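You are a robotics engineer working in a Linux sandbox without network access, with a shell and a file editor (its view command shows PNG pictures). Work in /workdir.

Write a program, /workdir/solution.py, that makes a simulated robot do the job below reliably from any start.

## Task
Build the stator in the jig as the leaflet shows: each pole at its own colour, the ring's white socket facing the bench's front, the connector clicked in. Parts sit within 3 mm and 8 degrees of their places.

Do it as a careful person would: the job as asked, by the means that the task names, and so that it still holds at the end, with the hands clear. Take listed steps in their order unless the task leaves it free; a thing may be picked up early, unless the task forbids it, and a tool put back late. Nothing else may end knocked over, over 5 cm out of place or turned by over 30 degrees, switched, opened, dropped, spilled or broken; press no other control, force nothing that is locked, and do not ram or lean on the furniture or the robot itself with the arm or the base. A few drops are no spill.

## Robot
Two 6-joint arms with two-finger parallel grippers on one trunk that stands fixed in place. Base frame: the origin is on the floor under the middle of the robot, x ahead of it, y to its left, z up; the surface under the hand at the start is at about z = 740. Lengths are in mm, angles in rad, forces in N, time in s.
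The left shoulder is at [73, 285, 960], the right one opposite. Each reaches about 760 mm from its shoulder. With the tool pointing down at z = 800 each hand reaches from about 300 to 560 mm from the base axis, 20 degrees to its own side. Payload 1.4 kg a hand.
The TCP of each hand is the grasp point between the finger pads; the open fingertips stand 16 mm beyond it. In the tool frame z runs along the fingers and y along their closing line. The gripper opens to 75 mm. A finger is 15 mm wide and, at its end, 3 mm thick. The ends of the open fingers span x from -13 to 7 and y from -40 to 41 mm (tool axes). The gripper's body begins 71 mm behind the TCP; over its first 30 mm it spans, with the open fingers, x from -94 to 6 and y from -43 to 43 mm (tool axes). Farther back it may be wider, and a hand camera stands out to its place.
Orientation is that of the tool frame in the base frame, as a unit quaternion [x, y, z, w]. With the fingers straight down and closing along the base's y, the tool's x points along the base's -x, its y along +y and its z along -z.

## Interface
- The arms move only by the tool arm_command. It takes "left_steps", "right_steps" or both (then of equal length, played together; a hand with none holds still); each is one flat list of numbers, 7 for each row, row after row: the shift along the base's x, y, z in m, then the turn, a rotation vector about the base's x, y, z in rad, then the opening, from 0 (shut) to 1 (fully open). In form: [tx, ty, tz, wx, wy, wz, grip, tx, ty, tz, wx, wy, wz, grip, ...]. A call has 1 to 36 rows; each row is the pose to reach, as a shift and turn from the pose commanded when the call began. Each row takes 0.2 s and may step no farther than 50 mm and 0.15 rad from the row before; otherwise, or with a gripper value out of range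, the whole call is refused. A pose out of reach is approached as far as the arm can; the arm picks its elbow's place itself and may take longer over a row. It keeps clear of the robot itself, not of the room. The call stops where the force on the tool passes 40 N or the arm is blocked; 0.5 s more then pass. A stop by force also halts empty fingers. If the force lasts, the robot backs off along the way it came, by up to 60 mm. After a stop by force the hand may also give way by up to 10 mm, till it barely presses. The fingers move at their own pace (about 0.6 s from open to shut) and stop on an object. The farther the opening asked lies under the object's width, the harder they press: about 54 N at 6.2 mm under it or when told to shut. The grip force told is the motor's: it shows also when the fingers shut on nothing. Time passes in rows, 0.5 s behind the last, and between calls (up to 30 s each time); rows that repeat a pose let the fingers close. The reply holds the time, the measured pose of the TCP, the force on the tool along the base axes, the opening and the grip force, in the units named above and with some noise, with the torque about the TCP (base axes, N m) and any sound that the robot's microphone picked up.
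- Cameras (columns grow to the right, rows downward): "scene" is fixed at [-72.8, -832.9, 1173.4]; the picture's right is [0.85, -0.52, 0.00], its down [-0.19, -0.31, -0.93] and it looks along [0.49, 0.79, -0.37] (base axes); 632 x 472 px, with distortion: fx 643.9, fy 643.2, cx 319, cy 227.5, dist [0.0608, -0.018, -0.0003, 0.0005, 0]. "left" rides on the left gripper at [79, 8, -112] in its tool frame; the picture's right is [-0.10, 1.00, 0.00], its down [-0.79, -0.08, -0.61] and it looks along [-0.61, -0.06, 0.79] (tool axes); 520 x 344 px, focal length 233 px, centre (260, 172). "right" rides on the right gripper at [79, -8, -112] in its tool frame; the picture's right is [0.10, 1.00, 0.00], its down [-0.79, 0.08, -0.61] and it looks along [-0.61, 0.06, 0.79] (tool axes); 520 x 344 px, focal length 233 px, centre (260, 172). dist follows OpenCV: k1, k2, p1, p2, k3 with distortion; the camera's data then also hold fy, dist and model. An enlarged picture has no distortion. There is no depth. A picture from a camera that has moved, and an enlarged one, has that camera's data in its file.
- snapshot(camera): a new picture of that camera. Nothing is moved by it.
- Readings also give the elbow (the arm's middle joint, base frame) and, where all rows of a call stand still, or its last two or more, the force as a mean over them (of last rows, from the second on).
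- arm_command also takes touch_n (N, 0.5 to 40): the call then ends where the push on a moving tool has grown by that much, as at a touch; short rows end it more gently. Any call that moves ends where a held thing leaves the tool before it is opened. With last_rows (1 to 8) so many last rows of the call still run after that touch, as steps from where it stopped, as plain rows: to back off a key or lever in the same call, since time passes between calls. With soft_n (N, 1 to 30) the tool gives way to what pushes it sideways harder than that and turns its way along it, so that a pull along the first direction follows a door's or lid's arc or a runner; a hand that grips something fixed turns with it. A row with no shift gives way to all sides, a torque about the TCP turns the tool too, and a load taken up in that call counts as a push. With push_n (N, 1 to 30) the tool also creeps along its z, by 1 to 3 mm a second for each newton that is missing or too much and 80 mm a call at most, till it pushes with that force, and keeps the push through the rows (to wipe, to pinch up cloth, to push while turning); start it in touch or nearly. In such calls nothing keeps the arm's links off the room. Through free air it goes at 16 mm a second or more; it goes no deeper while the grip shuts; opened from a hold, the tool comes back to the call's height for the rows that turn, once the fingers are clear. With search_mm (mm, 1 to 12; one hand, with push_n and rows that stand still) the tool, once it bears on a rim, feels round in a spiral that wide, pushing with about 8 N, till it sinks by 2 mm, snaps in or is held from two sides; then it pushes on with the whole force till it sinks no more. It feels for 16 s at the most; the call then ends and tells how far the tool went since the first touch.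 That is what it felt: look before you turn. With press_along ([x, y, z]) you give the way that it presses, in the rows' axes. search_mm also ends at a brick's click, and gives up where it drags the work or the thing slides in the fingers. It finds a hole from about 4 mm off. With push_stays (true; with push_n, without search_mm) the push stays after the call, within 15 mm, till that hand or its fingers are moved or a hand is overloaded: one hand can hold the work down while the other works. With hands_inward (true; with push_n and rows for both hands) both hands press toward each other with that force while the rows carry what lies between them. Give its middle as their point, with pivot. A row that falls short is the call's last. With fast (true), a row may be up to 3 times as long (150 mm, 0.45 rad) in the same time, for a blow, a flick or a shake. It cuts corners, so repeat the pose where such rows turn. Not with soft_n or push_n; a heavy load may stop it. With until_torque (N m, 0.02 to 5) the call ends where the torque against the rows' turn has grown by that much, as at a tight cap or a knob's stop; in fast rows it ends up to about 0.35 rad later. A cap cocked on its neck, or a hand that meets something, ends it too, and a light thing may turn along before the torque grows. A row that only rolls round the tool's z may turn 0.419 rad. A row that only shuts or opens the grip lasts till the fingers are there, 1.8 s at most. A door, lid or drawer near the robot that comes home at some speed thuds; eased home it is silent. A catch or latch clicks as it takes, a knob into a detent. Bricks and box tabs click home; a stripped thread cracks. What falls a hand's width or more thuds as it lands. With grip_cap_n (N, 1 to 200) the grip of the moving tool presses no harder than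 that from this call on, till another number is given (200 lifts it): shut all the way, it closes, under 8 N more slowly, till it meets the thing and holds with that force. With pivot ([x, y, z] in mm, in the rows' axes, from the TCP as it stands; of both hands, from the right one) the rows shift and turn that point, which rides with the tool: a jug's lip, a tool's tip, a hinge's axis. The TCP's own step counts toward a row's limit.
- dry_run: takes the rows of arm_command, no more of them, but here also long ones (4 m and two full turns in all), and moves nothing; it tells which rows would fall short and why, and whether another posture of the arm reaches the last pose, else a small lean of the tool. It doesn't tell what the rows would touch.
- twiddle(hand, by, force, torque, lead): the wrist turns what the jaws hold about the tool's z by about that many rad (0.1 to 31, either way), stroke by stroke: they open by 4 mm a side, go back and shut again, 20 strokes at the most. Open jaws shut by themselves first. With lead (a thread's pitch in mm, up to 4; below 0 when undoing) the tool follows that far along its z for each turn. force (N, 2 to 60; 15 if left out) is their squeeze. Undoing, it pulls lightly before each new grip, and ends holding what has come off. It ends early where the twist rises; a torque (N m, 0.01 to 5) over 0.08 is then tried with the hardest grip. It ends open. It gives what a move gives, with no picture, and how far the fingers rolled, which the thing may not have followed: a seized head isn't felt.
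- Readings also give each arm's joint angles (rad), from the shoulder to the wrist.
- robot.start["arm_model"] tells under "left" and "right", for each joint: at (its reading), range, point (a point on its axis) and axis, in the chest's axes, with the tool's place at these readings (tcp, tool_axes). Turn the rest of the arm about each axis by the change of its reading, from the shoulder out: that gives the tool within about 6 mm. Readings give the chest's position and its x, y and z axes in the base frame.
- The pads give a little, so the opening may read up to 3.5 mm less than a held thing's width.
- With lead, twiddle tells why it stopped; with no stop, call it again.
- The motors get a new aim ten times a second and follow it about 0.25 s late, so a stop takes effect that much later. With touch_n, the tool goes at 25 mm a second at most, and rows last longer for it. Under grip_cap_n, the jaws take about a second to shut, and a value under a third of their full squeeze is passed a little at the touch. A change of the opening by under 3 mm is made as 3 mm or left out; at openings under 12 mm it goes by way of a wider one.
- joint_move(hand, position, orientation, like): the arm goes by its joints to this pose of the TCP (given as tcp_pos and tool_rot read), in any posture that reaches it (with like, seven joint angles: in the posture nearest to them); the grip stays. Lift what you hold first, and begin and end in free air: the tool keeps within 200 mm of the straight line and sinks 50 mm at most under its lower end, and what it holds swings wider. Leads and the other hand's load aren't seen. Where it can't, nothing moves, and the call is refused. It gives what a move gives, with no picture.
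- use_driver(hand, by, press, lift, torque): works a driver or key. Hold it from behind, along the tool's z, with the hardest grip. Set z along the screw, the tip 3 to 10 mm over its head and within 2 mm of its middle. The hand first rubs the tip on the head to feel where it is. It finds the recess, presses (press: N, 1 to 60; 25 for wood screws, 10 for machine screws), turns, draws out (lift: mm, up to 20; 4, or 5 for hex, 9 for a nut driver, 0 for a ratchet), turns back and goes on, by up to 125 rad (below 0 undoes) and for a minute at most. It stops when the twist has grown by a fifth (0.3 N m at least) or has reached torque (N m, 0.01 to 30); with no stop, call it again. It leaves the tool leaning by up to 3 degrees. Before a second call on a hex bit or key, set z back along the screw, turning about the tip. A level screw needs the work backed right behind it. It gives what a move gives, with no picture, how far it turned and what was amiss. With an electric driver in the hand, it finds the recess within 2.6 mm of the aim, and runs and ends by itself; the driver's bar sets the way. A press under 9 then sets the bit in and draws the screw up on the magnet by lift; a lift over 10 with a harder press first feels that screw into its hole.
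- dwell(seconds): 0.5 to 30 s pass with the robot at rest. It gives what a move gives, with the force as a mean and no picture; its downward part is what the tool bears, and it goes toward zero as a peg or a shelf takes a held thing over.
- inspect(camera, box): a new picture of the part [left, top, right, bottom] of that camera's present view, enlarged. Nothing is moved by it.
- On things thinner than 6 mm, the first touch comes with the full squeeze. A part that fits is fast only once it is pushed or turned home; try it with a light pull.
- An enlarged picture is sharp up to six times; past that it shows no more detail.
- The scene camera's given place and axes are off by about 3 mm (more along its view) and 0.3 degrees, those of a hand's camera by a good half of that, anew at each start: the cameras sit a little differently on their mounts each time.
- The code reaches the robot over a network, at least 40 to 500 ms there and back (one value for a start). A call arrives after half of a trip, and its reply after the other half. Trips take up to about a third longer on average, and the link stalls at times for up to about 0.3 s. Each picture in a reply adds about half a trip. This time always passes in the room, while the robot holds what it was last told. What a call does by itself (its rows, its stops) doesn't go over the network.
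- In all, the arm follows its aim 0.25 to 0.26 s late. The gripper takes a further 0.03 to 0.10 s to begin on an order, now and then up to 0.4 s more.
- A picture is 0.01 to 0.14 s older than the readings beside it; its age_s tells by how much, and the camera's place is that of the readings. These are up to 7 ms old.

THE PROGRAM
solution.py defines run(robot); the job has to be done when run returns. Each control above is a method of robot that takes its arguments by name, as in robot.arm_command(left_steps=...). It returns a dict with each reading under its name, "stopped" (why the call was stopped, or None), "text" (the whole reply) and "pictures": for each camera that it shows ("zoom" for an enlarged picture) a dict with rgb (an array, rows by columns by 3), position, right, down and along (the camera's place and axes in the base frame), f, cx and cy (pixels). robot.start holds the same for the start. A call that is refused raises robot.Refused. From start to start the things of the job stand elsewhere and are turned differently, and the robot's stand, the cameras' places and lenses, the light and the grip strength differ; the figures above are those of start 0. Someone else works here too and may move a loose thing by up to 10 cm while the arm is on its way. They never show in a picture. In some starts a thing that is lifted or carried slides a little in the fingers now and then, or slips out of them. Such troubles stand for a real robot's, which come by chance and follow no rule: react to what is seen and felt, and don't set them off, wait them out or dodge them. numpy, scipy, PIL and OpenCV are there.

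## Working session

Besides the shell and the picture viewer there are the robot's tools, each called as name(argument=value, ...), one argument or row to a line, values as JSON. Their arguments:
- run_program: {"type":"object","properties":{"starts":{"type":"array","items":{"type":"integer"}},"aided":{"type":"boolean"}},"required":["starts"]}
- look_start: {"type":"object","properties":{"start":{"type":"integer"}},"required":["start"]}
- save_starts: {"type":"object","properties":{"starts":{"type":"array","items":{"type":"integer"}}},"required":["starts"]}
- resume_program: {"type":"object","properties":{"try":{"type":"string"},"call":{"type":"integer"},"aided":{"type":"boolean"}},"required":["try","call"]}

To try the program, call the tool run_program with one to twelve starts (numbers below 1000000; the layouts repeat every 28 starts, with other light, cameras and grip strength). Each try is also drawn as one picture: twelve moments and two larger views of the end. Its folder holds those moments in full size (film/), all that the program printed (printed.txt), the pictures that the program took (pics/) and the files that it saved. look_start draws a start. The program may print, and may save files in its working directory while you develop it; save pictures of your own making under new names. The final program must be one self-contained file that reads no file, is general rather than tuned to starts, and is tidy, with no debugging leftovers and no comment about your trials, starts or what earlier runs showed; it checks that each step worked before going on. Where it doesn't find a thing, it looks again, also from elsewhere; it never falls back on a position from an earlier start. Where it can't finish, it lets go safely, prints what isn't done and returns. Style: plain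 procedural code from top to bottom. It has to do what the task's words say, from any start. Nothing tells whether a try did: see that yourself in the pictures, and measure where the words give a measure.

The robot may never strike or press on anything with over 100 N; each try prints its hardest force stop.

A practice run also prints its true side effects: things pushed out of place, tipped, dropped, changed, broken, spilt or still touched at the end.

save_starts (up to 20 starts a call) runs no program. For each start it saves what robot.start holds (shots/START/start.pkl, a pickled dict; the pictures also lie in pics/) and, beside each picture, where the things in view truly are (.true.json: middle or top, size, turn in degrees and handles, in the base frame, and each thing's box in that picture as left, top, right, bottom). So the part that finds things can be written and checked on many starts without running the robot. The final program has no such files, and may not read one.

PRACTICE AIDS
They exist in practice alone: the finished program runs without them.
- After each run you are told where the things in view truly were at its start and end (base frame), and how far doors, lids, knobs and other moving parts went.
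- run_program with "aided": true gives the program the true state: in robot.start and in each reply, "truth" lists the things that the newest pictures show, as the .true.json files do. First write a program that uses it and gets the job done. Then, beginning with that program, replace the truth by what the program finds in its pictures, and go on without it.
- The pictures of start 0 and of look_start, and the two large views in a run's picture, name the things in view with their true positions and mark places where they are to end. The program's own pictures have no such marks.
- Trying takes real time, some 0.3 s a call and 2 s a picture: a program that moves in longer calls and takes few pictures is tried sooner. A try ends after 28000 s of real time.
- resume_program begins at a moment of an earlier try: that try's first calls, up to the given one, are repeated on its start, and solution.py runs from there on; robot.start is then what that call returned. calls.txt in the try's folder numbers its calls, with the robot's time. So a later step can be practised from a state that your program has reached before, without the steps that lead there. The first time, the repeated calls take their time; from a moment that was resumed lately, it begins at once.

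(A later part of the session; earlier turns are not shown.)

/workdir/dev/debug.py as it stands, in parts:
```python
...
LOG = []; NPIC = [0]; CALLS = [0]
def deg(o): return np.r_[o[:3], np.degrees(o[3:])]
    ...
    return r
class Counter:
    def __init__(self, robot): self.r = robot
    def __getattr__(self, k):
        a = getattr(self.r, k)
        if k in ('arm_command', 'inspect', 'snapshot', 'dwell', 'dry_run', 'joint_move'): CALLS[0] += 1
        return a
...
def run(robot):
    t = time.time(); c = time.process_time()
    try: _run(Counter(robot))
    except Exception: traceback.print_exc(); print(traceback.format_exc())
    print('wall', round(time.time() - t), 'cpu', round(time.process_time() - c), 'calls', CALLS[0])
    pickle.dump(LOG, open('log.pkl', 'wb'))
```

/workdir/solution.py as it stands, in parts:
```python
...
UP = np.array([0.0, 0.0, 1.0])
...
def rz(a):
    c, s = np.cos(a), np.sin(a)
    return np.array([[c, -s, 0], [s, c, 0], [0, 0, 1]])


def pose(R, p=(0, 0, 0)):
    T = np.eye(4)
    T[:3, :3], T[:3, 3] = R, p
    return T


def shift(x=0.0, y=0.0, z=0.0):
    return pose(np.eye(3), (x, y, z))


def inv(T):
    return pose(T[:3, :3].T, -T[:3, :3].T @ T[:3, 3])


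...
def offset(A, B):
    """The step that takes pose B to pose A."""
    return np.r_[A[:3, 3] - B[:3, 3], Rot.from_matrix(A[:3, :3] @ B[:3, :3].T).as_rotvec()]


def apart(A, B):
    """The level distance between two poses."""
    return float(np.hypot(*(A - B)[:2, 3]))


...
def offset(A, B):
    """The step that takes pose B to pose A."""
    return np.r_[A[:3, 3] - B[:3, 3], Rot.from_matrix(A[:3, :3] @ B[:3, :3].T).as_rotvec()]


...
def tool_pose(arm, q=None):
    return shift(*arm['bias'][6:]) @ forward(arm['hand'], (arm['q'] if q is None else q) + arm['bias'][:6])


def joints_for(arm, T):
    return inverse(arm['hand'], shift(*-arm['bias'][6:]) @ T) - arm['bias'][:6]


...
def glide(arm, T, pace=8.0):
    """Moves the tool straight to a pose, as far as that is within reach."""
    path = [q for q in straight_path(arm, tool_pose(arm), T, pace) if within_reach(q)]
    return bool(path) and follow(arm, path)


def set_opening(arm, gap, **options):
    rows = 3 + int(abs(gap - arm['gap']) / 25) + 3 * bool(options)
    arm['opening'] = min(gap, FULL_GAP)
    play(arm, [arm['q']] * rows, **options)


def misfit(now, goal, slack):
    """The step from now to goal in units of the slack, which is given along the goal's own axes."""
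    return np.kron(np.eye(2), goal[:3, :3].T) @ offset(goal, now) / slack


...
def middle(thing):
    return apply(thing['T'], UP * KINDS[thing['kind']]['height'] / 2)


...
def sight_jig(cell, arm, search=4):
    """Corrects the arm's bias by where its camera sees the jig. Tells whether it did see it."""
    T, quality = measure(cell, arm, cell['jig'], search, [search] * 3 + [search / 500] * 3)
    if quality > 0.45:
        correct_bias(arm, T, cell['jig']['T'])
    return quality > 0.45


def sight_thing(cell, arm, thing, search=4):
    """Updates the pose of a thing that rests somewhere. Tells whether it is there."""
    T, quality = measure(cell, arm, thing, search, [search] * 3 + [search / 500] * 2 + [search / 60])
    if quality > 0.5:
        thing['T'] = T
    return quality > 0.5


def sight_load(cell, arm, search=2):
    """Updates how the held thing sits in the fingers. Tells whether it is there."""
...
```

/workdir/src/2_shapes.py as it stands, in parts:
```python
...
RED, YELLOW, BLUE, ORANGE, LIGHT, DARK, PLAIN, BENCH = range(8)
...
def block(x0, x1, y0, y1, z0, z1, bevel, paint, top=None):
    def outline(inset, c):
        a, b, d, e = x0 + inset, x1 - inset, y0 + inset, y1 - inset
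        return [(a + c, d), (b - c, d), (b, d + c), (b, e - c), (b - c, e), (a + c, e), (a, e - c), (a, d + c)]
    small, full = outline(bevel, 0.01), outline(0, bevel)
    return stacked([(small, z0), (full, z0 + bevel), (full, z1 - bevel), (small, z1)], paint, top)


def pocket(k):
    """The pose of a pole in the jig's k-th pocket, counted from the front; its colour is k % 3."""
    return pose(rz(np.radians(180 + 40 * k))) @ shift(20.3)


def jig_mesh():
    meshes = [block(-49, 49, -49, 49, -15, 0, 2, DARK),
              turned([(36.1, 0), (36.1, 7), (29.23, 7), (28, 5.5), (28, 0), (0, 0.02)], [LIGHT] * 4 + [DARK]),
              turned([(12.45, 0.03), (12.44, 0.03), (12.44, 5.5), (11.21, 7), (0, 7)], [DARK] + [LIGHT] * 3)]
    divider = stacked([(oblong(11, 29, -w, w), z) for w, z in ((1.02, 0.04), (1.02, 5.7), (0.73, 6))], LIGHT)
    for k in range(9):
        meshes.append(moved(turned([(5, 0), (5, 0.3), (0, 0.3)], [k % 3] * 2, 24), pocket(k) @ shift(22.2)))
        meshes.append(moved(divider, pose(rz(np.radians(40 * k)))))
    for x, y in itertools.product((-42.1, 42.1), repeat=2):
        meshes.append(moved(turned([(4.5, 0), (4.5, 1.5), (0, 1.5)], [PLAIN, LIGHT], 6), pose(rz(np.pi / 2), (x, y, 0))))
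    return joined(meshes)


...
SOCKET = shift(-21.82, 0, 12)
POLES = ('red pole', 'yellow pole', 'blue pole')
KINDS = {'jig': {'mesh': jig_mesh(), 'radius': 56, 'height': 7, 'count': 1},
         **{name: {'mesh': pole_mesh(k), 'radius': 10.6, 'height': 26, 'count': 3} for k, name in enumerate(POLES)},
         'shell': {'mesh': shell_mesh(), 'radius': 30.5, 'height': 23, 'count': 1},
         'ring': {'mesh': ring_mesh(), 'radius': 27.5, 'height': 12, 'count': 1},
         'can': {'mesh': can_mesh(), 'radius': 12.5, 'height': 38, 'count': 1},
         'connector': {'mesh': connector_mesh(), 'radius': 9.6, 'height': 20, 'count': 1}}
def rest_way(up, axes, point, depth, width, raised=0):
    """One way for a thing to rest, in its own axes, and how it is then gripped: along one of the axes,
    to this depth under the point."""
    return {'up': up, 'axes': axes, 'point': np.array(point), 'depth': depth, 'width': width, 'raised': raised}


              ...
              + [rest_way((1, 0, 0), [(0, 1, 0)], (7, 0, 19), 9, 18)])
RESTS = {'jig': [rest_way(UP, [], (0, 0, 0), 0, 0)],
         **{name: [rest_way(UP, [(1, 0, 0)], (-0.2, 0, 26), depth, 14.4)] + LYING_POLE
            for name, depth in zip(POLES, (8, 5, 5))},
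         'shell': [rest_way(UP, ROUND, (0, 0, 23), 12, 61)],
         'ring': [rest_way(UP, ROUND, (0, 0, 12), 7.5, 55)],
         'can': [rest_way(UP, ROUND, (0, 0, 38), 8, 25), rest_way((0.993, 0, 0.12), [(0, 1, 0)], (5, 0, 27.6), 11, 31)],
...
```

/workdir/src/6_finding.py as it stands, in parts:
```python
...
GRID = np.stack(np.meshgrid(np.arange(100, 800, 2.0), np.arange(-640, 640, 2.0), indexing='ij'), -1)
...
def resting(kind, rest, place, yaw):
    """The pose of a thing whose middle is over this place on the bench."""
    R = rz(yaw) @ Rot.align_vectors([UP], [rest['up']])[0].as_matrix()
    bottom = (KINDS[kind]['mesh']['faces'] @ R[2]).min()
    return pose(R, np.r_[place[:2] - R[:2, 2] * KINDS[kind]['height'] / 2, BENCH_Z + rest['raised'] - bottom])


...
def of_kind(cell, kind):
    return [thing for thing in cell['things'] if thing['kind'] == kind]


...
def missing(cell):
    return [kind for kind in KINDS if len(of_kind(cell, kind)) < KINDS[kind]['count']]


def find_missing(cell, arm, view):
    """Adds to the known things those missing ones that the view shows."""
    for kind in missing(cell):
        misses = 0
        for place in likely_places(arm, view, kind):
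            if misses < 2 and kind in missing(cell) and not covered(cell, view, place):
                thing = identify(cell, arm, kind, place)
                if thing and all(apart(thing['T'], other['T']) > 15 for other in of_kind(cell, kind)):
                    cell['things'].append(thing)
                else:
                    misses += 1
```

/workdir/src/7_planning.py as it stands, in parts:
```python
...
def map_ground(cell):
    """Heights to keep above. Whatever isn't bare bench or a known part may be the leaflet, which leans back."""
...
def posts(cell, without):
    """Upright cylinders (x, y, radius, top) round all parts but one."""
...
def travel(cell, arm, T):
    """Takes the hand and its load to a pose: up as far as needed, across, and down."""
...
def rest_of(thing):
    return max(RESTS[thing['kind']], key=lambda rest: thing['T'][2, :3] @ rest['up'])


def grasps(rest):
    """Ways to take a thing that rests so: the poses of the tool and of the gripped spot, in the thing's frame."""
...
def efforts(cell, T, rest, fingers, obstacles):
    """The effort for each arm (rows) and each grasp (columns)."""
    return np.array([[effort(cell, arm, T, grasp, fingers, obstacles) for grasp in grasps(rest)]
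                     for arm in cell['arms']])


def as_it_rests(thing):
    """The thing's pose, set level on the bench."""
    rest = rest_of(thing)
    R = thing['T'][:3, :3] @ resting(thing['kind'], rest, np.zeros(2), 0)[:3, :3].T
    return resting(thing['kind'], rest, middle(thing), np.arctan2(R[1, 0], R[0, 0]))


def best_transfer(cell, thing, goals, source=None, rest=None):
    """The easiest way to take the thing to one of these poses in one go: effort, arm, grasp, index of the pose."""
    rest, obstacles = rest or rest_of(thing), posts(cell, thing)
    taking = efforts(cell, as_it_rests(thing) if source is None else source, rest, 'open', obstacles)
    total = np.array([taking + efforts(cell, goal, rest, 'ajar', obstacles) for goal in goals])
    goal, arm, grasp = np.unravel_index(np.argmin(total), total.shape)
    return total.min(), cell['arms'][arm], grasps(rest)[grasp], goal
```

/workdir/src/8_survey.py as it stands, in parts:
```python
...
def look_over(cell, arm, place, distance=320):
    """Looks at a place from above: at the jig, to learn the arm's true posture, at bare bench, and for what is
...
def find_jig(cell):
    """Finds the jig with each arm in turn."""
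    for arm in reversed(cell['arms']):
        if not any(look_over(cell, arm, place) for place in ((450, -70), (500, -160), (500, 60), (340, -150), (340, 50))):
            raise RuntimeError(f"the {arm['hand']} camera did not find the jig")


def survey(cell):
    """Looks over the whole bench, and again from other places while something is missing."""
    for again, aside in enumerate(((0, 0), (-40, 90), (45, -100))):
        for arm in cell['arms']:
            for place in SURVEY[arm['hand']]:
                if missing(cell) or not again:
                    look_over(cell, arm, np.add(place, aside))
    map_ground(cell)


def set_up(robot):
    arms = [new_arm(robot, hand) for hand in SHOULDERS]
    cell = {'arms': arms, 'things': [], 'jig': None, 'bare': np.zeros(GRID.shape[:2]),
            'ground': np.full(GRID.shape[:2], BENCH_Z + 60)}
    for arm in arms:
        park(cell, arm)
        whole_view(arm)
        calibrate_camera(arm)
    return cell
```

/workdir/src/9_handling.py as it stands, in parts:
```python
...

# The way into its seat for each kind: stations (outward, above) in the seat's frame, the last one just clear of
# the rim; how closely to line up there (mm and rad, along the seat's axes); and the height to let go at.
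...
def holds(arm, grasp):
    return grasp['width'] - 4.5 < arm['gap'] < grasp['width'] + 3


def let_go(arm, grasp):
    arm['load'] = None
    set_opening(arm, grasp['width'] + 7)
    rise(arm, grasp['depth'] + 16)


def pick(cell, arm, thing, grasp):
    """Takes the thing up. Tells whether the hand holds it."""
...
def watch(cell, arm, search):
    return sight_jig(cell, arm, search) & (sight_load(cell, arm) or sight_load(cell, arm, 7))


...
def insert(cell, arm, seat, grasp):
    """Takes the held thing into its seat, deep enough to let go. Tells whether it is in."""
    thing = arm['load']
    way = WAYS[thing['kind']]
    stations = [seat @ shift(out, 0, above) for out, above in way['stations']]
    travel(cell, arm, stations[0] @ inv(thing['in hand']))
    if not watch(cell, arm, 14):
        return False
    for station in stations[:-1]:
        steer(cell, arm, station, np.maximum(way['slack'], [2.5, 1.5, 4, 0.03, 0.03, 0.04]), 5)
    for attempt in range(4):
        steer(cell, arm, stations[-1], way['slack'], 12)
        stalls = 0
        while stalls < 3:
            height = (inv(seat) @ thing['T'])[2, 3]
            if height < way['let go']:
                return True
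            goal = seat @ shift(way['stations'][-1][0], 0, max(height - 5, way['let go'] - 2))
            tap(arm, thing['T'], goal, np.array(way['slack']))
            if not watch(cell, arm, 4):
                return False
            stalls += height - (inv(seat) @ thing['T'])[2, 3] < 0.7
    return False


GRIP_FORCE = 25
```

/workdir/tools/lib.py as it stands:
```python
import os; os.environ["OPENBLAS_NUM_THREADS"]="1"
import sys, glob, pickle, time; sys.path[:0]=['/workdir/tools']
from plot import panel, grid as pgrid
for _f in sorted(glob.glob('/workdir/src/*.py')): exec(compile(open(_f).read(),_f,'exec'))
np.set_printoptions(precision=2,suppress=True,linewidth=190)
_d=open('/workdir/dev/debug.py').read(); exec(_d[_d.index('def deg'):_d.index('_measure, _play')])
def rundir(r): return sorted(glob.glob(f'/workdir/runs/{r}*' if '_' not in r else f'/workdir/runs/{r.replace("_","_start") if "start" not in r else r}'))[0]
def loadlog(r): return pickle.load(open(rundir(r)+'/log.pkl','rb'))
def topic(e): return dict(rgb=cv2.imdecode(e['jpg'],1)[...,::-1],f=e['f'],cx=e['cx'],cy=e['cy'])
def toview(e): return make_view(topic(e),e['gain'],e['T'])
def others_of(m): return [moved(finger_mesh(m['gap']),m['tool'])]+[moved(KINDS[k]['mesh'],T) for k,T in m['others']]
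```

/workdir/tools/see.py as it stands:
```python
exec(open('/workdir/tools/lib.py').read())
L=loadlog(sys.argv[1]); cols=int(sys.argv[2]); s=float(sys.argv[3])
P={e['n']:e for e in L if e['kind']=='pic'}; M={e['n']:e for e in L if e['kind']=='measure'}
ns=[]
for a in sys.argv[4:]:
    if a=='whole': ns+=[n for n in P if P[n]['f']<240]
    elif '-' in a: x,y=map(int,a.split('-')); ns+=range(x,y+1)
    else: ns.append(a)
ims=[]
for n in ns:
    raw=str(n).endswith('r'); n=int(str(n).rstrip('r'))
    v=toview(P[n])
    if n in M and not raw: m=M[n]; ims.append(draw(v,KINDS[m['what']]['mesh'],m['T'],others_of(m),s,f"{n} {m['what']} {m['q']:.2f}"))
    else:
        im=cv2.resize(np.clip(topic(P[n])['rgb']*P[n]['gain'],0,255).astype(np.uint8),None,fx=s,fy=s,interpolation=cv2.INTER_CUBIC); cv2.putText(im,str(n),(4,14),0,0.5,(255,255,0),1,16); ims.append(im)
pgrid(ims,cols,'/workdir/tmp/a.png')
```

View /workdir/tmp/a.png

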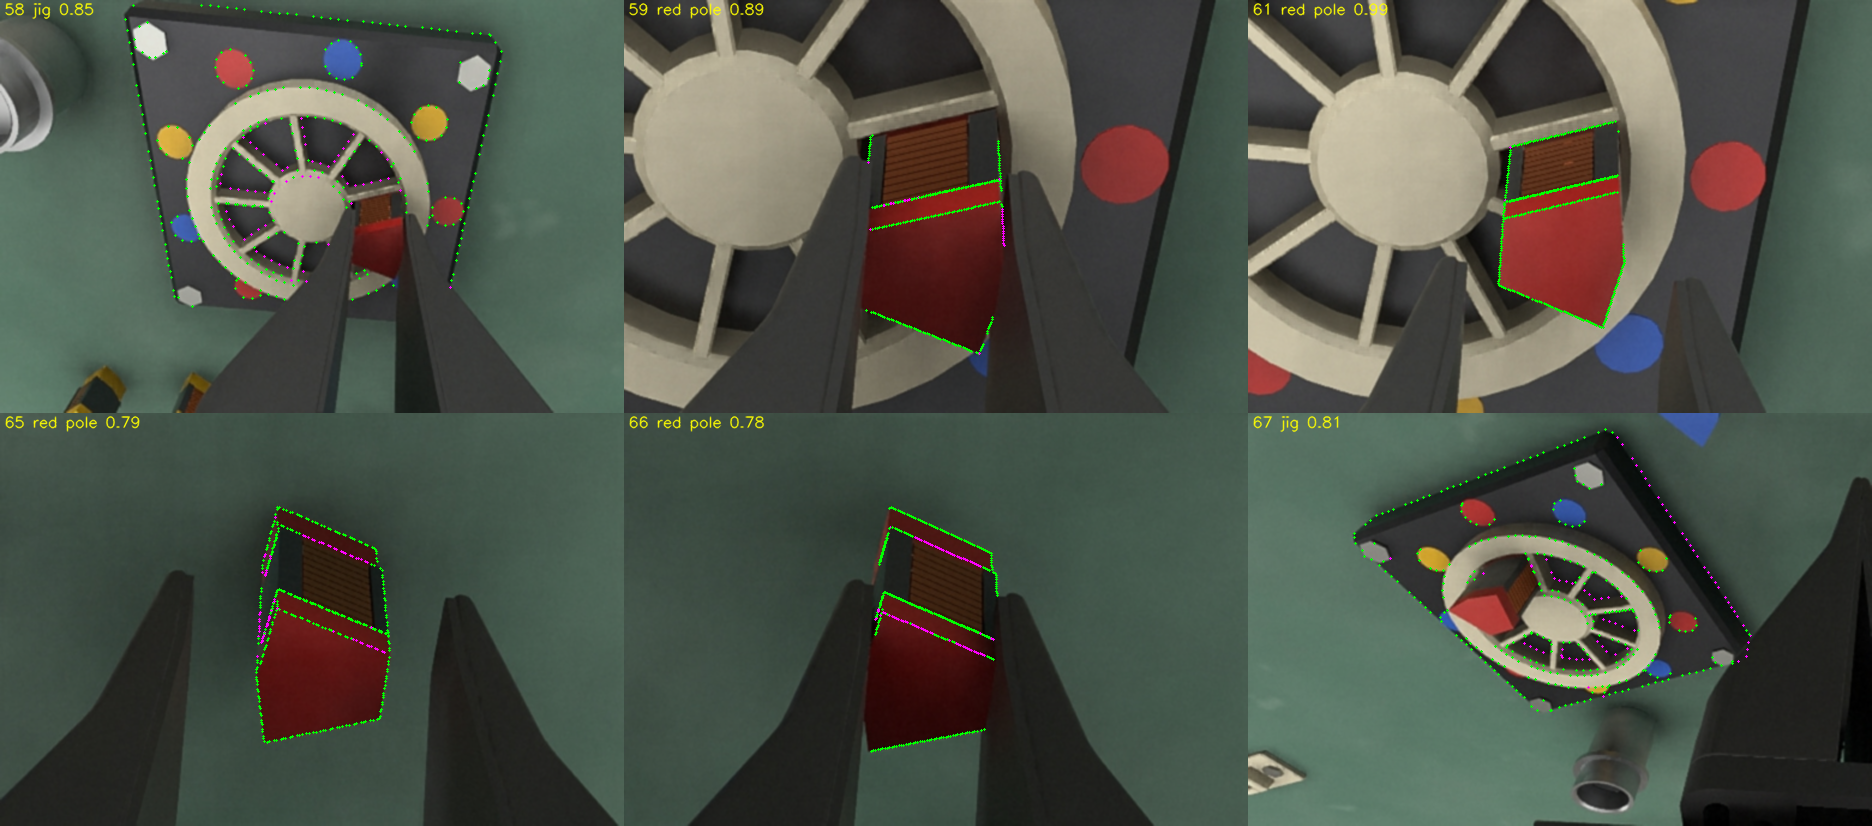

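```bash
cd /workdir && python3 - <<'E'
s=open('src/2_shapes.py').read()
s=s.replace("block(-49, 49, -49, 49, -15, 0, 2, DARK)","block(-48.6, 48.6, -48.6, 48.6, -14, 0, 2, DARK)").replace("[(36.1, 0), (36.1, 7), (29.23, 7), (28, 5.5), (28, 0), (0, 0.02)]","[(35.8, 0), (35.8, 7), (29, 7), (27.77, 5.5), (27.77, 0), (0, 0.02)]").replace("[(12.45, 0.03), (12.44, 0.03), (12.44, 5.5), (11.21, 7), (0, 7)]","[(12.34, 0.03), (12.33, 0.03), (12.33, 5.5), (11.12, 7), (0, 7)]").replace("shift(20.3)","shift(20.15)").replace("shift(22.2)","shift(22)").replace("[(5, 0), (5, 0.3), (0, 0.3)]","[(4.96, 0), (4.96, 0.3), (0, 0.3)]").replace("(-42.1, 42.1)","(-41.75, 41.75)")
s=s.replace("block(-48.6, 48.6, -48.6, 48.6, -14, 0, 2, DARK)","block(-48.6, 48.6, -48.6, 48.6, -15, 0, 2, DARK)").replace("rest_way(UP, [], (0, 0, 0), 0, 0)","rest_way(UP, [], (0, 0, 0), 0, 0, raised=-1)")
open('src/2_shapes.py','w').write(s)
s=open('src/7_planning.py').read()
a=s.index("def best_transfer")
s=s[:a]+'''def easiest(cell, thing, goals, extra=0.0):
    """The easiest way to take the thing to one of these poses in one go; extra is an added effort for each."""
    rest, obstacles = rest_of(thing), posts(cell, thing)
    total = efforts(cell, as_it_rests(thing), rest, 'open', obstacles) + np.reshape(extra, (-1, 1, 1)) + [
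        efforts(cell, goal, rest, 'ajar', obstacles) for goal in goals]
    goal, arm, grasp = np.unravel_index(np.argmin(total), total.shape)
    return {'effort': total.min(), 'thing': thing, 'arm': cell['arms'][arm], 'grasp': grasps(rest)[grasp],
            'goal': goals[goal]}


def free_places(cell, thing, count):
    """Places on the bench with room for the thing, near it and the jig but spread out."""
    room = 2 * cv2.distanceTransform(np.uint8(cv2.blur(cell['bare'], (3, 3)) > 0.4), cv2.DIST_L2, 3)
    for x, y, radius, _ in [*posts(cell, thing), (*cell['jig']['T'][:2, 3], 60, 0)]:
        room = np.minimum(room, np.linalg.norm(GRID - (x, y), axis=2) - radius)
    room -= KINDS[thing['kind']]['radius']
    way = sum(np.linalg.norm(GRID - place[:2], axis=2) for place in (middle(thing), middle(cell['jig']), (330, 0)))
    score = np.where((room > 22) & (GRID[..., 0] > 260), 4 * np.minimum(room, 50) - way, -np.inf)
    places = []
    for _ in range(count):
        places.append(GRID[np.unravel_index(np.argmax(score), score.shape)])
        score[np.linalg.norm(GRID - places[-1], axis=2) < 55] -= 1000
    return places


def by_way_of_bench(cell, thing, seats):
    """The easiest way to set the thing down so that a second grasp can take it to one of the seats."""
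    kind, obstacles = thing['kind'], posts(cell, thing)
    rest = RESTS[kind][kind == 'connector']
    yaws = np.radians(range(0, 360, 120 if kind in ('shell', 'ring') else 30))
    stops = [resting(kind, rest, place, yaw) for place in free_places(cell, thing, 9) for yaw in yaws]
    seating = np.min([efforts(cell, seat, rest, 'ajar', obstacles) for seat in seats], 0)
    onward = [min((efforts(cell, stop, rest, 'open', obstacles) + seating).min(), 100) for stop in stops]
    return easiest(cell, thing, stops, np.add(onward, [apart(stop, thing['T']) / 200 for stop in stops]))


def plan_move(cell, things, seats):
    """The next move for one of these like things: into a seat if there is an easy way, else to the bench."""
    ready = [thing for thing in things if thing['kind'] == 'connector' or rest_of(thing)['up'] is UP]
    plans = [dict(easiest(cell, thing, seats), seat=True) for thing in ready]
    if min([plan['effort'] for plan in plans], default=np.inf) > 3:
        for plan in [by_way_of_bench(cell, thing, seats) for thing in things]:
            plans.append(dict(plan, seat=False, effort=plan['effort'] + 2))
    return min(plans, key=lambda plan: plan['effort'])


'''
open('src/7_planning.py','w').write(s)

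s=open('src/8_survey.py').read()
s=s.replace('''def set_up''','''def find_again(cell, thing):
    """Looks for a thing that isn't where it was: round that place first, then everywhere."""
    cell['things'] = [other for other in cell['things'] if other is not thing]
    place = middle(thing)[:2]
    arms = sorted(cell['arms'], key=lambda arm: apart(tool_pose(arm), thing['T']))
    for arm, aside in itertools.product(arms, ((0, 0), (75, 0), (-50, 50), (-20, -80))):
        if missing(cell):
            look_over(cell, arm, np.clip(place + aside, (280, -480), (620, 480)))
    if missing(cell):
        survey(cell)


def set_up''').replace('''    map_ground(cell)
''','''    if missing(cell):
        raise RuntimeError('not found: ' + ', '.join(missing(cell)))
    map_ground(cell)
''')
open('src/8_survey.py','w').write(s)

s=open('src/6_finding.py').read()
s=s.replace('''                if thing and all(apart(thing['T'], other['T']) > 15 for other in of_kind(cell, kind)):
''','''                if thing and all(np.abs(misfit(thing['T'], other['T'], [20, 20, 20, 0.3, 0.3, 0.3])).max() > 1
                                 for other in of_kind(cell, kind)):
''')
open('src/6_finding.py','w').write(s)

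s=open('src/9_handling.py').read()
s=s.replace('''    travel(cell, arm, stations[0] @ inv(thing['in hand']))
    if not watch(cell, arm, 14):
        return False''','''    if not travel(cell, arm, stations[0] @ inv(thing['in hand'])) or not watch(cell, arm, 14):
        return False''').replace("GRIP_FORCE = 25\n","").replace("# The way into its seat","GRIP_FORCE = 25\n# The way into its seat")
s=s.rstrip()+'''


def set_down(cell, arm, goal, grasp):
    """Stands the held thing on the bench and lets go."""
    thing = arm['load']
    if travel(cell, arm, shift(z=16) @ goal @ inv(thing['in hand'])) and holds(arm, grasp):
        sight_load(cell, arm, 5)
        glide(arm, shift(z=9) @ goal @ inv(thing['in hand']))
        glide(arm, shift(z=-7) @ goal @ inv(thing['in hand']), 3)
    let_go(arm, grasp, 16)


def is_seated(cell, arm, thing, seat):
    """Looks whether the thing sits in its seat."""
    thing['T'] = seat
    sight_jig(cell, arm, 6)
    return sight_thing(cell, arm, thing, 5) and np.abs(misfit(thing['T'], seat, [2, 2, 1.6, 0.1, 0.1, 0.12])).max() < 1


def seats_for(cell, kind):
    """The poses that would do for the next part of this kind."""
    jig = cell['jig']['T']
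    if kind in POLES:
        taken = [thing['seat'] for thing in of_kind(cell, kind) if thing['seat'] is not None]
        pockets = [jig @ pocket(k) for k in range(POLES.index(kind), 9, 3)]
        return [T for T in pockets if all(apart(T, other) > 5 for other in taken)]
    if kind == 'ring':
        return [max([jig @ pose(rz(k * np.pi / 2), 26 * UP) for k in range(4)], key=lambda T: T[0, 0])]
    if kind == 'connector':
        return [of_kind(cell, 'ring')[0]['T'] @ SOCKET @ pose(rz(turn), UP) for turn in (0, np.pi)]
    return [jig @ pose(rz(turn), {'shell': 7, 'can': 12}[kind] * UP) for turn in np.radians(range(0, 360, 30))]


def fit_one(cell, kind):
    """Gets one more part of this kind into the jig."""
    for attempt in range(8):
        plan = plan_move(cell, [thing for thing in of_kind(cell, kind) if thing['seat'] is None], seats_for(cell, kind))
        arm, thing, grasp, goal = plan['arm'], plan['thing'], plan['grasp'], plan['goal']
        if np.isinf(plan['effort']):
            raise RuntimeError(f'no hand can get at the {kind}')
        if pick(cell, arm, thing, grasp):
            if not plan['seat']:
                set_down(cell, arm, goal, grasp)
            elif insert(cell, arm, goal, grasp):
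                let_go(arm, grasp)
                if is_seated(cell, arm, thing, goal) or kind == 'connector':
                    thing['seat'] = goal
                    return
                raise RuntimeError('not seated')
            elif holds(arm, grasp):
                raise RuntimeError('insertion failed')
            else:
                let_go(arm, grasp)
        if not sight_thing(cell, arm, thing, 10):
            find_again(cell, thing)
    raise RuntimeError(f'the {kind} would not go in')


'''
s=s.replace('''def let_go(arm, grasp):
    arm['load'] = None
    set_opening(arm, grasp['width'] + 7)''','''def let_go(arm, grasp, room=7):
    arm['load'] = None
    set_opening(arm, grasp['width'] + room)''')
open('src/9_handling.py','w').write(s)
s=open('dev/debug.py').read()
s=s.replace("class Counter:",'''_plan_move, _is_seated, _identify, _fit_one = plan_move, is_seated, identify, fit_one
def plan_move(cell, things, seats):
    t = time.time(); p = _plan_move(cell, things, seats); th = p['thing']
    print(f"PLAN c{CALLS[0]}", th['kind'], middle(th), 'up', th['T'][2, :3], p['arm']['hand'], 'seat' if p['seat'] else 'bench', p['goal'][:3, 3], 'effort', round(p['effort'], 2), 'z', (as_it_rests(th) @ p['grasp']['tool'])[:3, 2], (p['goal'] @ p['grasp']['tool'])[:3, 2], 'q', joints_for(p['arm'], p['goal'] @ p['grasp']['tool']), round(time.time() - t, 1))
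    return p
def is_seated(cell, arm, thing, seat):
    before = deg(offset(inv(seat) @ thing['T'], np.eye(4)))
    r = _is_seated(cell, arm, thing, seat); print(f'SEATED c{CALLS[0]}', thing['kind'], r, 'released at', before, 'now', deg(offset(inv(seat) @ thing['T'], np.eye(4)))); return r
def identify(cell, arm, kind, place, *a):
    global fit
    _fit = fit; res = []
    def fit(*a, **k):
        r = _fit(*a, **k); res.append(r); return r
    r = _identify(cell, arm, kind, place, *a); fit = _fit
    print(f'    #{NPIC[0]} identify', kind, place, r is not None, np.array([q for T, q in res]))
    if res:
        T, q = max(res, key=lambda x: x[1])
        LOG.append(dict(kind='measure', n=NPIC[0], what=kind, place=place, T=T, q=q, tool=tool_pose(arm), gap=arm['gap'], hand=arm['hand'], others=[(t['kind'], t['T'].copy()) for t in cell['things'] if apart(t['T'], T) < 160 and not (kind == 'jig' == t['kind'])]))
    return r
def snap(cell):
    return pickle.dumps(dict(cell, bare=cell['bare'].astype(np.float16), ground=cell['ground'].astype(np.float16), arms=[{k: v for k, v in a.items() if k != 'robot'} for a in cell['arms']]))
def fit_one(cell, kind):
    import zlib
    LOG.append(dict(kind='state', call=CALLS[0], next=kind, cell=zlib.compress(snap(cell))))
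    return _fit_one(cell, kind)
class Counter:''')
open('dev/debug.py','w').write(s)
E
cat > src/a_job.py <<'E'
# ---------------------------------------------------------------- the job

def unseated(cell, kind):
    return KINDS[kind]['count'] - sum(thing['seat'] is not None for thing in of_kind(cell, kind))


def build(cell):
    for kind in (*POLES, 'shell', 'ring', 'can', 'connector'):
        while unseated(cell, kind):
            fit_one(cell, kind)


def run(robot):
    cell = set_up(robot)
    find_jig(cell)
    survey(cell)
    build(cell)
E
cat > mk.sh <<'E'
#!/bin/sh
cd /workdir && cat src/*.py "$@" dev/debug.py > solution.py && python3 -c "exec(open('solution.py').read())"
E
chmod +x mk.sh; ./mk.sh
```

```text
(no output)
```

run_program(
  starts=[0],
)

```text
start 0: the program ran to its end; ended at 644 s after 769 calls; force stops 0; side effects: st shell is still touched; picture: runs/012_start0/film.png
truly, at the start (base frame, mm): red wound pole middle [336.0, -44.0, 753.0], turned -153.0 degrees; yellow wound pole middle [537.0, -32.0, 753.0], turned -158.0 degrees; blue wound pole middle [392.0, -54.0, 753.0], turned 45.0 degrees; red wound pole middle [424.0, -6.0, 753.0], turned -121.0 degrees; yellow wound pole middle [495.0, -32.0, 753.0], turned -24.0 degrees; blue wound pole middle [267.0, -2.0, 753.0], turned -157.0 degrees; red wound pole middle [511.0, 107.0, 753.0], turned 165.0 degrees; yellow wound pole middle [307.0, 7.0, 753.0], turned 156.0 degrees; blue wound pole middle [355.0, 59.0, 753.0], turned -150.0 degrees; stator shell middle [268.0, -348.0, 751.0], turned 92.0 degrees; bus ring middle [422.0, -430.0, 749.0], turned -69.0 degrees; rotor can middle [525.0, -169.0, 759.0], turned 154.0 degrees; phase connector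 middle [439.0, -352.0, 744.0], turned -173.0 degrees
truly, at the end (base frame, mm): red wound pole middle [425.0, -140.0, 767.0], turned -180.0 degrees; yellow wound pole middle [430.0, -153.0, 767.0], turned -140.0 degrees; blue wound pole middle [429.0, -127.0, 767.0], turned 140.0 degrees; red wound pole middle [456.0, -158.0, 767.0], turned -59.0 degrees; yellow wound pole middle [464.0, -147.0, 767.0], turned -19.0 degrees; blue wound pole middle [464.0, -133.0, 767.0], turned 20.0 degrees; red wound pole middle [455.0, -122.0, 767.0], turned 62.0 degrees; yellow wound pole middle [441.0, -120.0, 767.0], turned 100.0 degrees; blue wound pole middle [442.0, -159.0, 767.0], turned -99.0 degrees; stator shell middle [445.0, -141.0, 775.0], turned -177.0 degrees; bus ring middle [422.0, -430.0, 749.0], turned -69.0 degrees; rotor can middle [525.0, -169.0, 759.0], turned 154.0 degrees; phase connector middle [439.0, -352.0, 744.0], turned -173.0 degrees; nine-pole stator leaflet middle [726.0, -166.0, 873.0], turned -100.0 degrees
  0.  -6.   0. -12.] got [  2.   9.   2.  -9.  -1. -14.] gap 60.2
    #475 jig q=0.95 [-0.92  0.73 -0.42  0.01  0.04  0.06] 
    #476 shell q=0.65 [ 0.01 -0.01  0.   -0.02  0.    0.1 ] ('in hand', array([ 0.94, -0.08, 26.98]))
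   tap c757 miss [-0.46  1.09 -5.   -0.13 -0.22  1.14] want [ 0. 12.  0. -4.  0.  4.] got [ 0.  1.  0. -3.  0.  3.] gap 60.2
    #477 jig q=0.91 [0.1  0.   0.05 0.   0.04 0.07] 
    #478 shell q=0.63 [-0.01  0.03 -0.02  0.03 -0.01  0.1 ] ('in hand', array([ 0.91, -0.06, 27.  ]))
   tap c760 miss [-0.82  1.38 -5.    0.01 -0.15  1.28] want [  0.  12.   0.   0.  -3. -18.] got [ -2.  13.   0.   1.  -6. -21.] gap 60.2
    #479 jig q=0.91 [ 0.05 -1.01 -0.11 -0.02  0.06 -0.1 ] 
    #480 shell q=0.53 [ 0.01 -0.03  0.05 -0.   -0.02  0.25] ('in hand', array([ 0.93, -0.08, 26.95]))
   tap c763 miss [-0.54 -0.36 -5.   -0.78 -0.21 -0.16] want [  0.  12.   0.  -6.   0. -19.] got [ -1.   8.   0.  -5.   0. -24.] gap 60.2
    #481 jig q=0.95 [ 0.54 -0.19  0.27  0.02 -0.08 -0.08] 
    #482 shell q=0.58 [-0.02  0.03 -0.04  0.05  0.04  0.15] ('in hand', array([ 0.91, -0.06, 27.  ]))
   tap c766 miss [-0.03  0.15 -5.   -1.06 -0.25 -1.71] want [ 0. 12.  0. -8.  0.  2.] got [ 0. 16. -2. -7.  0.  0.] gap 60.2
    #483 jig q=0.95 [ 0.21  0.06  0.39  0.03 -0.06  0.03] 
    #484 shell q=0.44 [-0.14 -1.12 -0.34 -1.78  0.76  0.23] ('in hand', array([ 2.02, -0.21, 27.35]))
    #485 shell q=0.44 [-0.31 -1.31 -0.08 -2.02  1.02  1.6 ] ('in hand', array([ 2.25, -0.09, 27.1 ]))
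Traceback (most recent call last):
  File "solution.py", line 1327, in run
    try: _run(Counter(robot))
         ~~~~^^^^^^^^^^^^^^^^
  File "solution.py", line 1247, in run
    build(cell)
    ~~~~~^^^^^^
  File "solution.py", line 1240, in build
    fit_one(cell, kind)
    ~~~~~~~^^^^^^^^^^^^
  File "solution.py", line 1317, in fit_one
    return _fit_one(cell, kind)
  File "solution.py", line 1223, in fit_one
    raise RuntimeError('insertion failed')
RuntimeError: insertion failed
Traceback (most recent call last):
  File "solution.py", line 1327, in run
    try: _run(Counter(robot))
         ~~~~^^^^^^^^^^^^^^^^
  File "solution.py", line 1247, in run
    build(cell)
    ~~~~~^^^^^^
  File "solution.py", line 1240, in build
    fit_one(cell, kind)
    ~~~~~~~^^^^^^^^^^^^
  File "solution.py", line 1317, in fit_one
    return _fit_one(cell, kind)
  File "solution.py", line 1223, in fit_one
    raise RuntimeError('insertion failed')
RuntimeError: insertion failed

wall 647 cpu 47 calls 769
```

```bash
cd /workdir && grep -E "PLAN|SEATED|!!" runs/012_start0/printed.txt | sed 's/  */ /g' | cut -c1-210; sed -i 's/except Exception: traceback.print_exc(); print(traceback.format_exc())/except Exception: print(traceback.format_exc()[-600:])/' dev/debug.py
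```

```text
PLAN c52 red pole [328.88 -38.16 754.72] up [0.01 0.01 1. ] right seat [ 426.55 -132.46 754. ] effort 0.28 z [ 0. 0. -1.] [ 0. 0. -1.] q [ 0.51 0.73 1.61 0.77 -0.01 -1.05] 0.1
SEATED c108 red pole True released at [ 0.42 -0.38 0.15 -0.26 -0.49 0.51] now [ 0.66 -1.32 -1.04 -0.87 -0.27 0.87]
PLAN c108 red pole [427.82 0.14 753.56] up [-0.01 -0. 1. ] right seat [ 456.43 -150.5 754. ] effort 0.45 z [ 0. 0. -1.] [ 0. 0. -1.] q [ 0.36 0.87 1.35 0.9 -0.01 -0.14] 0.0
SEATED c181 red pole True released at [ 0.47 -0.25 -0.09 0.82 0.14 -0.09] now [ 0.68 0.59 0.3 -0.08 -0.09 0.05]
PLAN c181 red pole [516.89 112.36 752.46] up [ 0. -0.01 1. ] left seat [ 457.11 -115.6 754. ] effort 3.12 z [ 0.09 0.33 -0.94] [ 0.29 -0.18 -0.94] q [-0.85 1.2 0.69 0.85 -0.09 -0.3 ] 1.3
SEATED c260 red pole True released at [ 0.69 0.58 0.06 -0.66 0.87 0.41] now [ 0.71 0.8 -0. 0.49 -0.04 0.31]
PLAN c260 yellow pole [301.22 12.64 754.15] up [0.01 0.01 1. ] right seat [ 443.59 -112.95 754. ] effort 0.48 z [-0.04 -0.08 -1. ] [-0.09 -0.01 -1. ] q [ 0.41 0.97 1.17 1.06 -0.03 0.25] 0.1
SEATED c307 yellow pole True released at [ 0.15 -0.13 3.67 -1.7 1.24 -1.1 ] now [ 0.01 -0.42 -0.22 0.02 -0.09 -0. ]
PLAN c307 yellow pole [498.6 -27.06 753.13] up [0. 0. 1.] right seat [ 465.5 -140.11 754. ] effort 1.25 z [ 0.11 0.23 -0.97] [ 0.09 0.24 -0.97] q [ 0.36 0.69 1.64 0.61 -0.2 -0.82] 0.0
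 !! call 323 stopped in row 7 (right hand): the held thing left the tool; the commanded pose is now the measured one ['stopped in row 7 (right hand): the held thing left the tool; the commanded pose is now the 
PLAN c329 yellow pole [496.56 -18.22 754.49] up [-0. 0.01 1. ] right seat [ 465.5 -140.11 754. ] effort 1.25 z [ 0.16 0.21 -0.97] [ 0.09 0.24 -0.97] q [ 0.36 0.69 1.64 0.61 -0.2 -0.82] 0.0
SEATED c377 yellow pole True released at [-0.07 -0.18 0.25 -0.44 2.34 -0.5 ] now [-0.03 -0.04 -0.33 0.02 -0.02 0.73]
PLAN c377 yellow pole [540.25 -27.72 752.69] up [-0. -0. 1.] left seat [ 431.01 -145.51 754. ] effort 4.38 z [ 0.18 -0.47 -0.87] [ 0.31 -0.39 -0.87] q [-0.9 1.05 1. 0.48 -0. -0.01] 1.2
SEATED c473 yellow pole True released at [ 0.26 -0.08 0.17 1.17 0.85 0.56] now [ 0.51 -0.45 -0.04 -0.03 0.13 0.3 ]
PLAN c473 blue pole [395.63 -46.46 753.27] up [ 0. -0.01 1. ] right seat [ 431.52 -119.61 754. ] effort 1.46 z [-0.18 0.19 -0.97] [-0.17 -0.19 -0.97] q [ 0.51 1.11 0.94 1.31 0.08 -0.33] 0.1
SEATED c559 blue pole True released at [ 0.34 0.25 3.27 -0.85 1. 0.01] now [ 0.35 0.36 -0.42 -0.01 0.01 -1.65]
PLAN c559 blue pole [261.08 4.79 755.94] up [0.01 0.01 1. ] right seat [ 465.76 -126.33 754. ] effort 1.99 z [-0.13 0.32 -0.94] [ 0.11 -0.32 -0.94] q [0.44 0.77 1.48 0.9 0.35 1.69] 0.0
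SEATED c611 blue pole True released at [ 0.3 0.08 4.04 0.01 1.51 -0.09] now [-0.5 0.75 0.98 -0.6 0.09 0.1 ]
PLAN c611 blue pole [360.76 66.24 753.41] up [-0. -0.01 1. ] left seat [ 442.82 -152.63 754. ] effort 4.71 z [ 0.24 -0.44 -0.87] [ 0.49 -0.1 -0.87] q [-0.96 1.22 0.65 0.78 -0.35 -0.7 ] 1.5
PLAN c642 blue pole [351.05 62.89 751.51] up [0. 0. 1.] left seat [ 442.82 -152.63 754. ] effort 4.7 z [ 0.24 -0.44 -0.87] [ 0.49 -0.1 -0.87] q [-0.96 1.22 0.65 0.78 -0.35 -0.7 ] 1.6
SEATED c726 blue pole True released at [-0.19 -0.03 4.98 1.88 0.42 0.12] now [ 0.06 -0.07 0.01 0.08 -0.04 1.64]
PLAN c726 shell [ 268.32 -343.27 752.52] up [-0.01 -0.01 1. ] right seat [ 446.7 -132.85 761. ] effort 0.19 z [ 0. 0. -1.] [ 0. 0. -1.] q [ 0.48 0.81 1.47 0.83 0. -0.82] 0.8
```

```bash
cd /workdir && grep -E "shell q" runs/012_start0/printed.txt | cut -c1-130 | head -12; python3 tools/see.py 012 3 1.2 476 483 484
```

```text
    #461 shell q=0.78 [-1.15  1.86 -0.69  0.64  0.31 -0.02] 
    #462 shell q=0.65 [-0.56  0.88 -0.01  0.09  0.09 -0.12] 
    #463 shell q=0.61 [ 0.8  -0.56 -0.17 -0.1  -0.07 -0.07] 
    #464 shell q=0.62 [-0.37 -0.14 -0.16  0.05 -0.01 -0.32] 
    #465 shell q=0.62 [ 0.14 -0.14  0.17 -0.02  0.04 -0.31] 
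    #466 shell q=0.61 [-0.44  0.43 -0.04  0.08  0.07 -0.12] ('in hand', array([ 0.85, -0.06, 27.06]))
    #468 shell q=0.70 [ 0.   -0.04  0.03  0.01  0.04 -0.3 ] ('in hand', array([ 0.88, -0.07, 27.02]))
    #470 shell q=0.72 [-0.02 -0.05  0.04 -0.05  0.    0.12] ('in hand', array([ 0.93, -0.07, 26.98]))
    #472 shell q=0.68 [ 0.01 -0.01  0.01 -0.02  0.    0.23] ('in hand', array([ 0.94, -0.08, 26.97]))
    #474 shell q=0.70 [-0.01  0.02 -0.02  0.01 -0.    0.07] ('in hand', array([ 0.93, -0.07, 26.99]))
    #476 shell q=0.65 [ 0.01 -0.01  0.   -0.02  0.    0.1 ] ('in hand', array([ 0.94, -0.08, 26.98]))
    #478 shell q=0.63 [-0.01  0.03 -0.02  0.03 -0.01  0.1 ] ('in hand', array([ 0.91, -0.06, 27.  ]))
```

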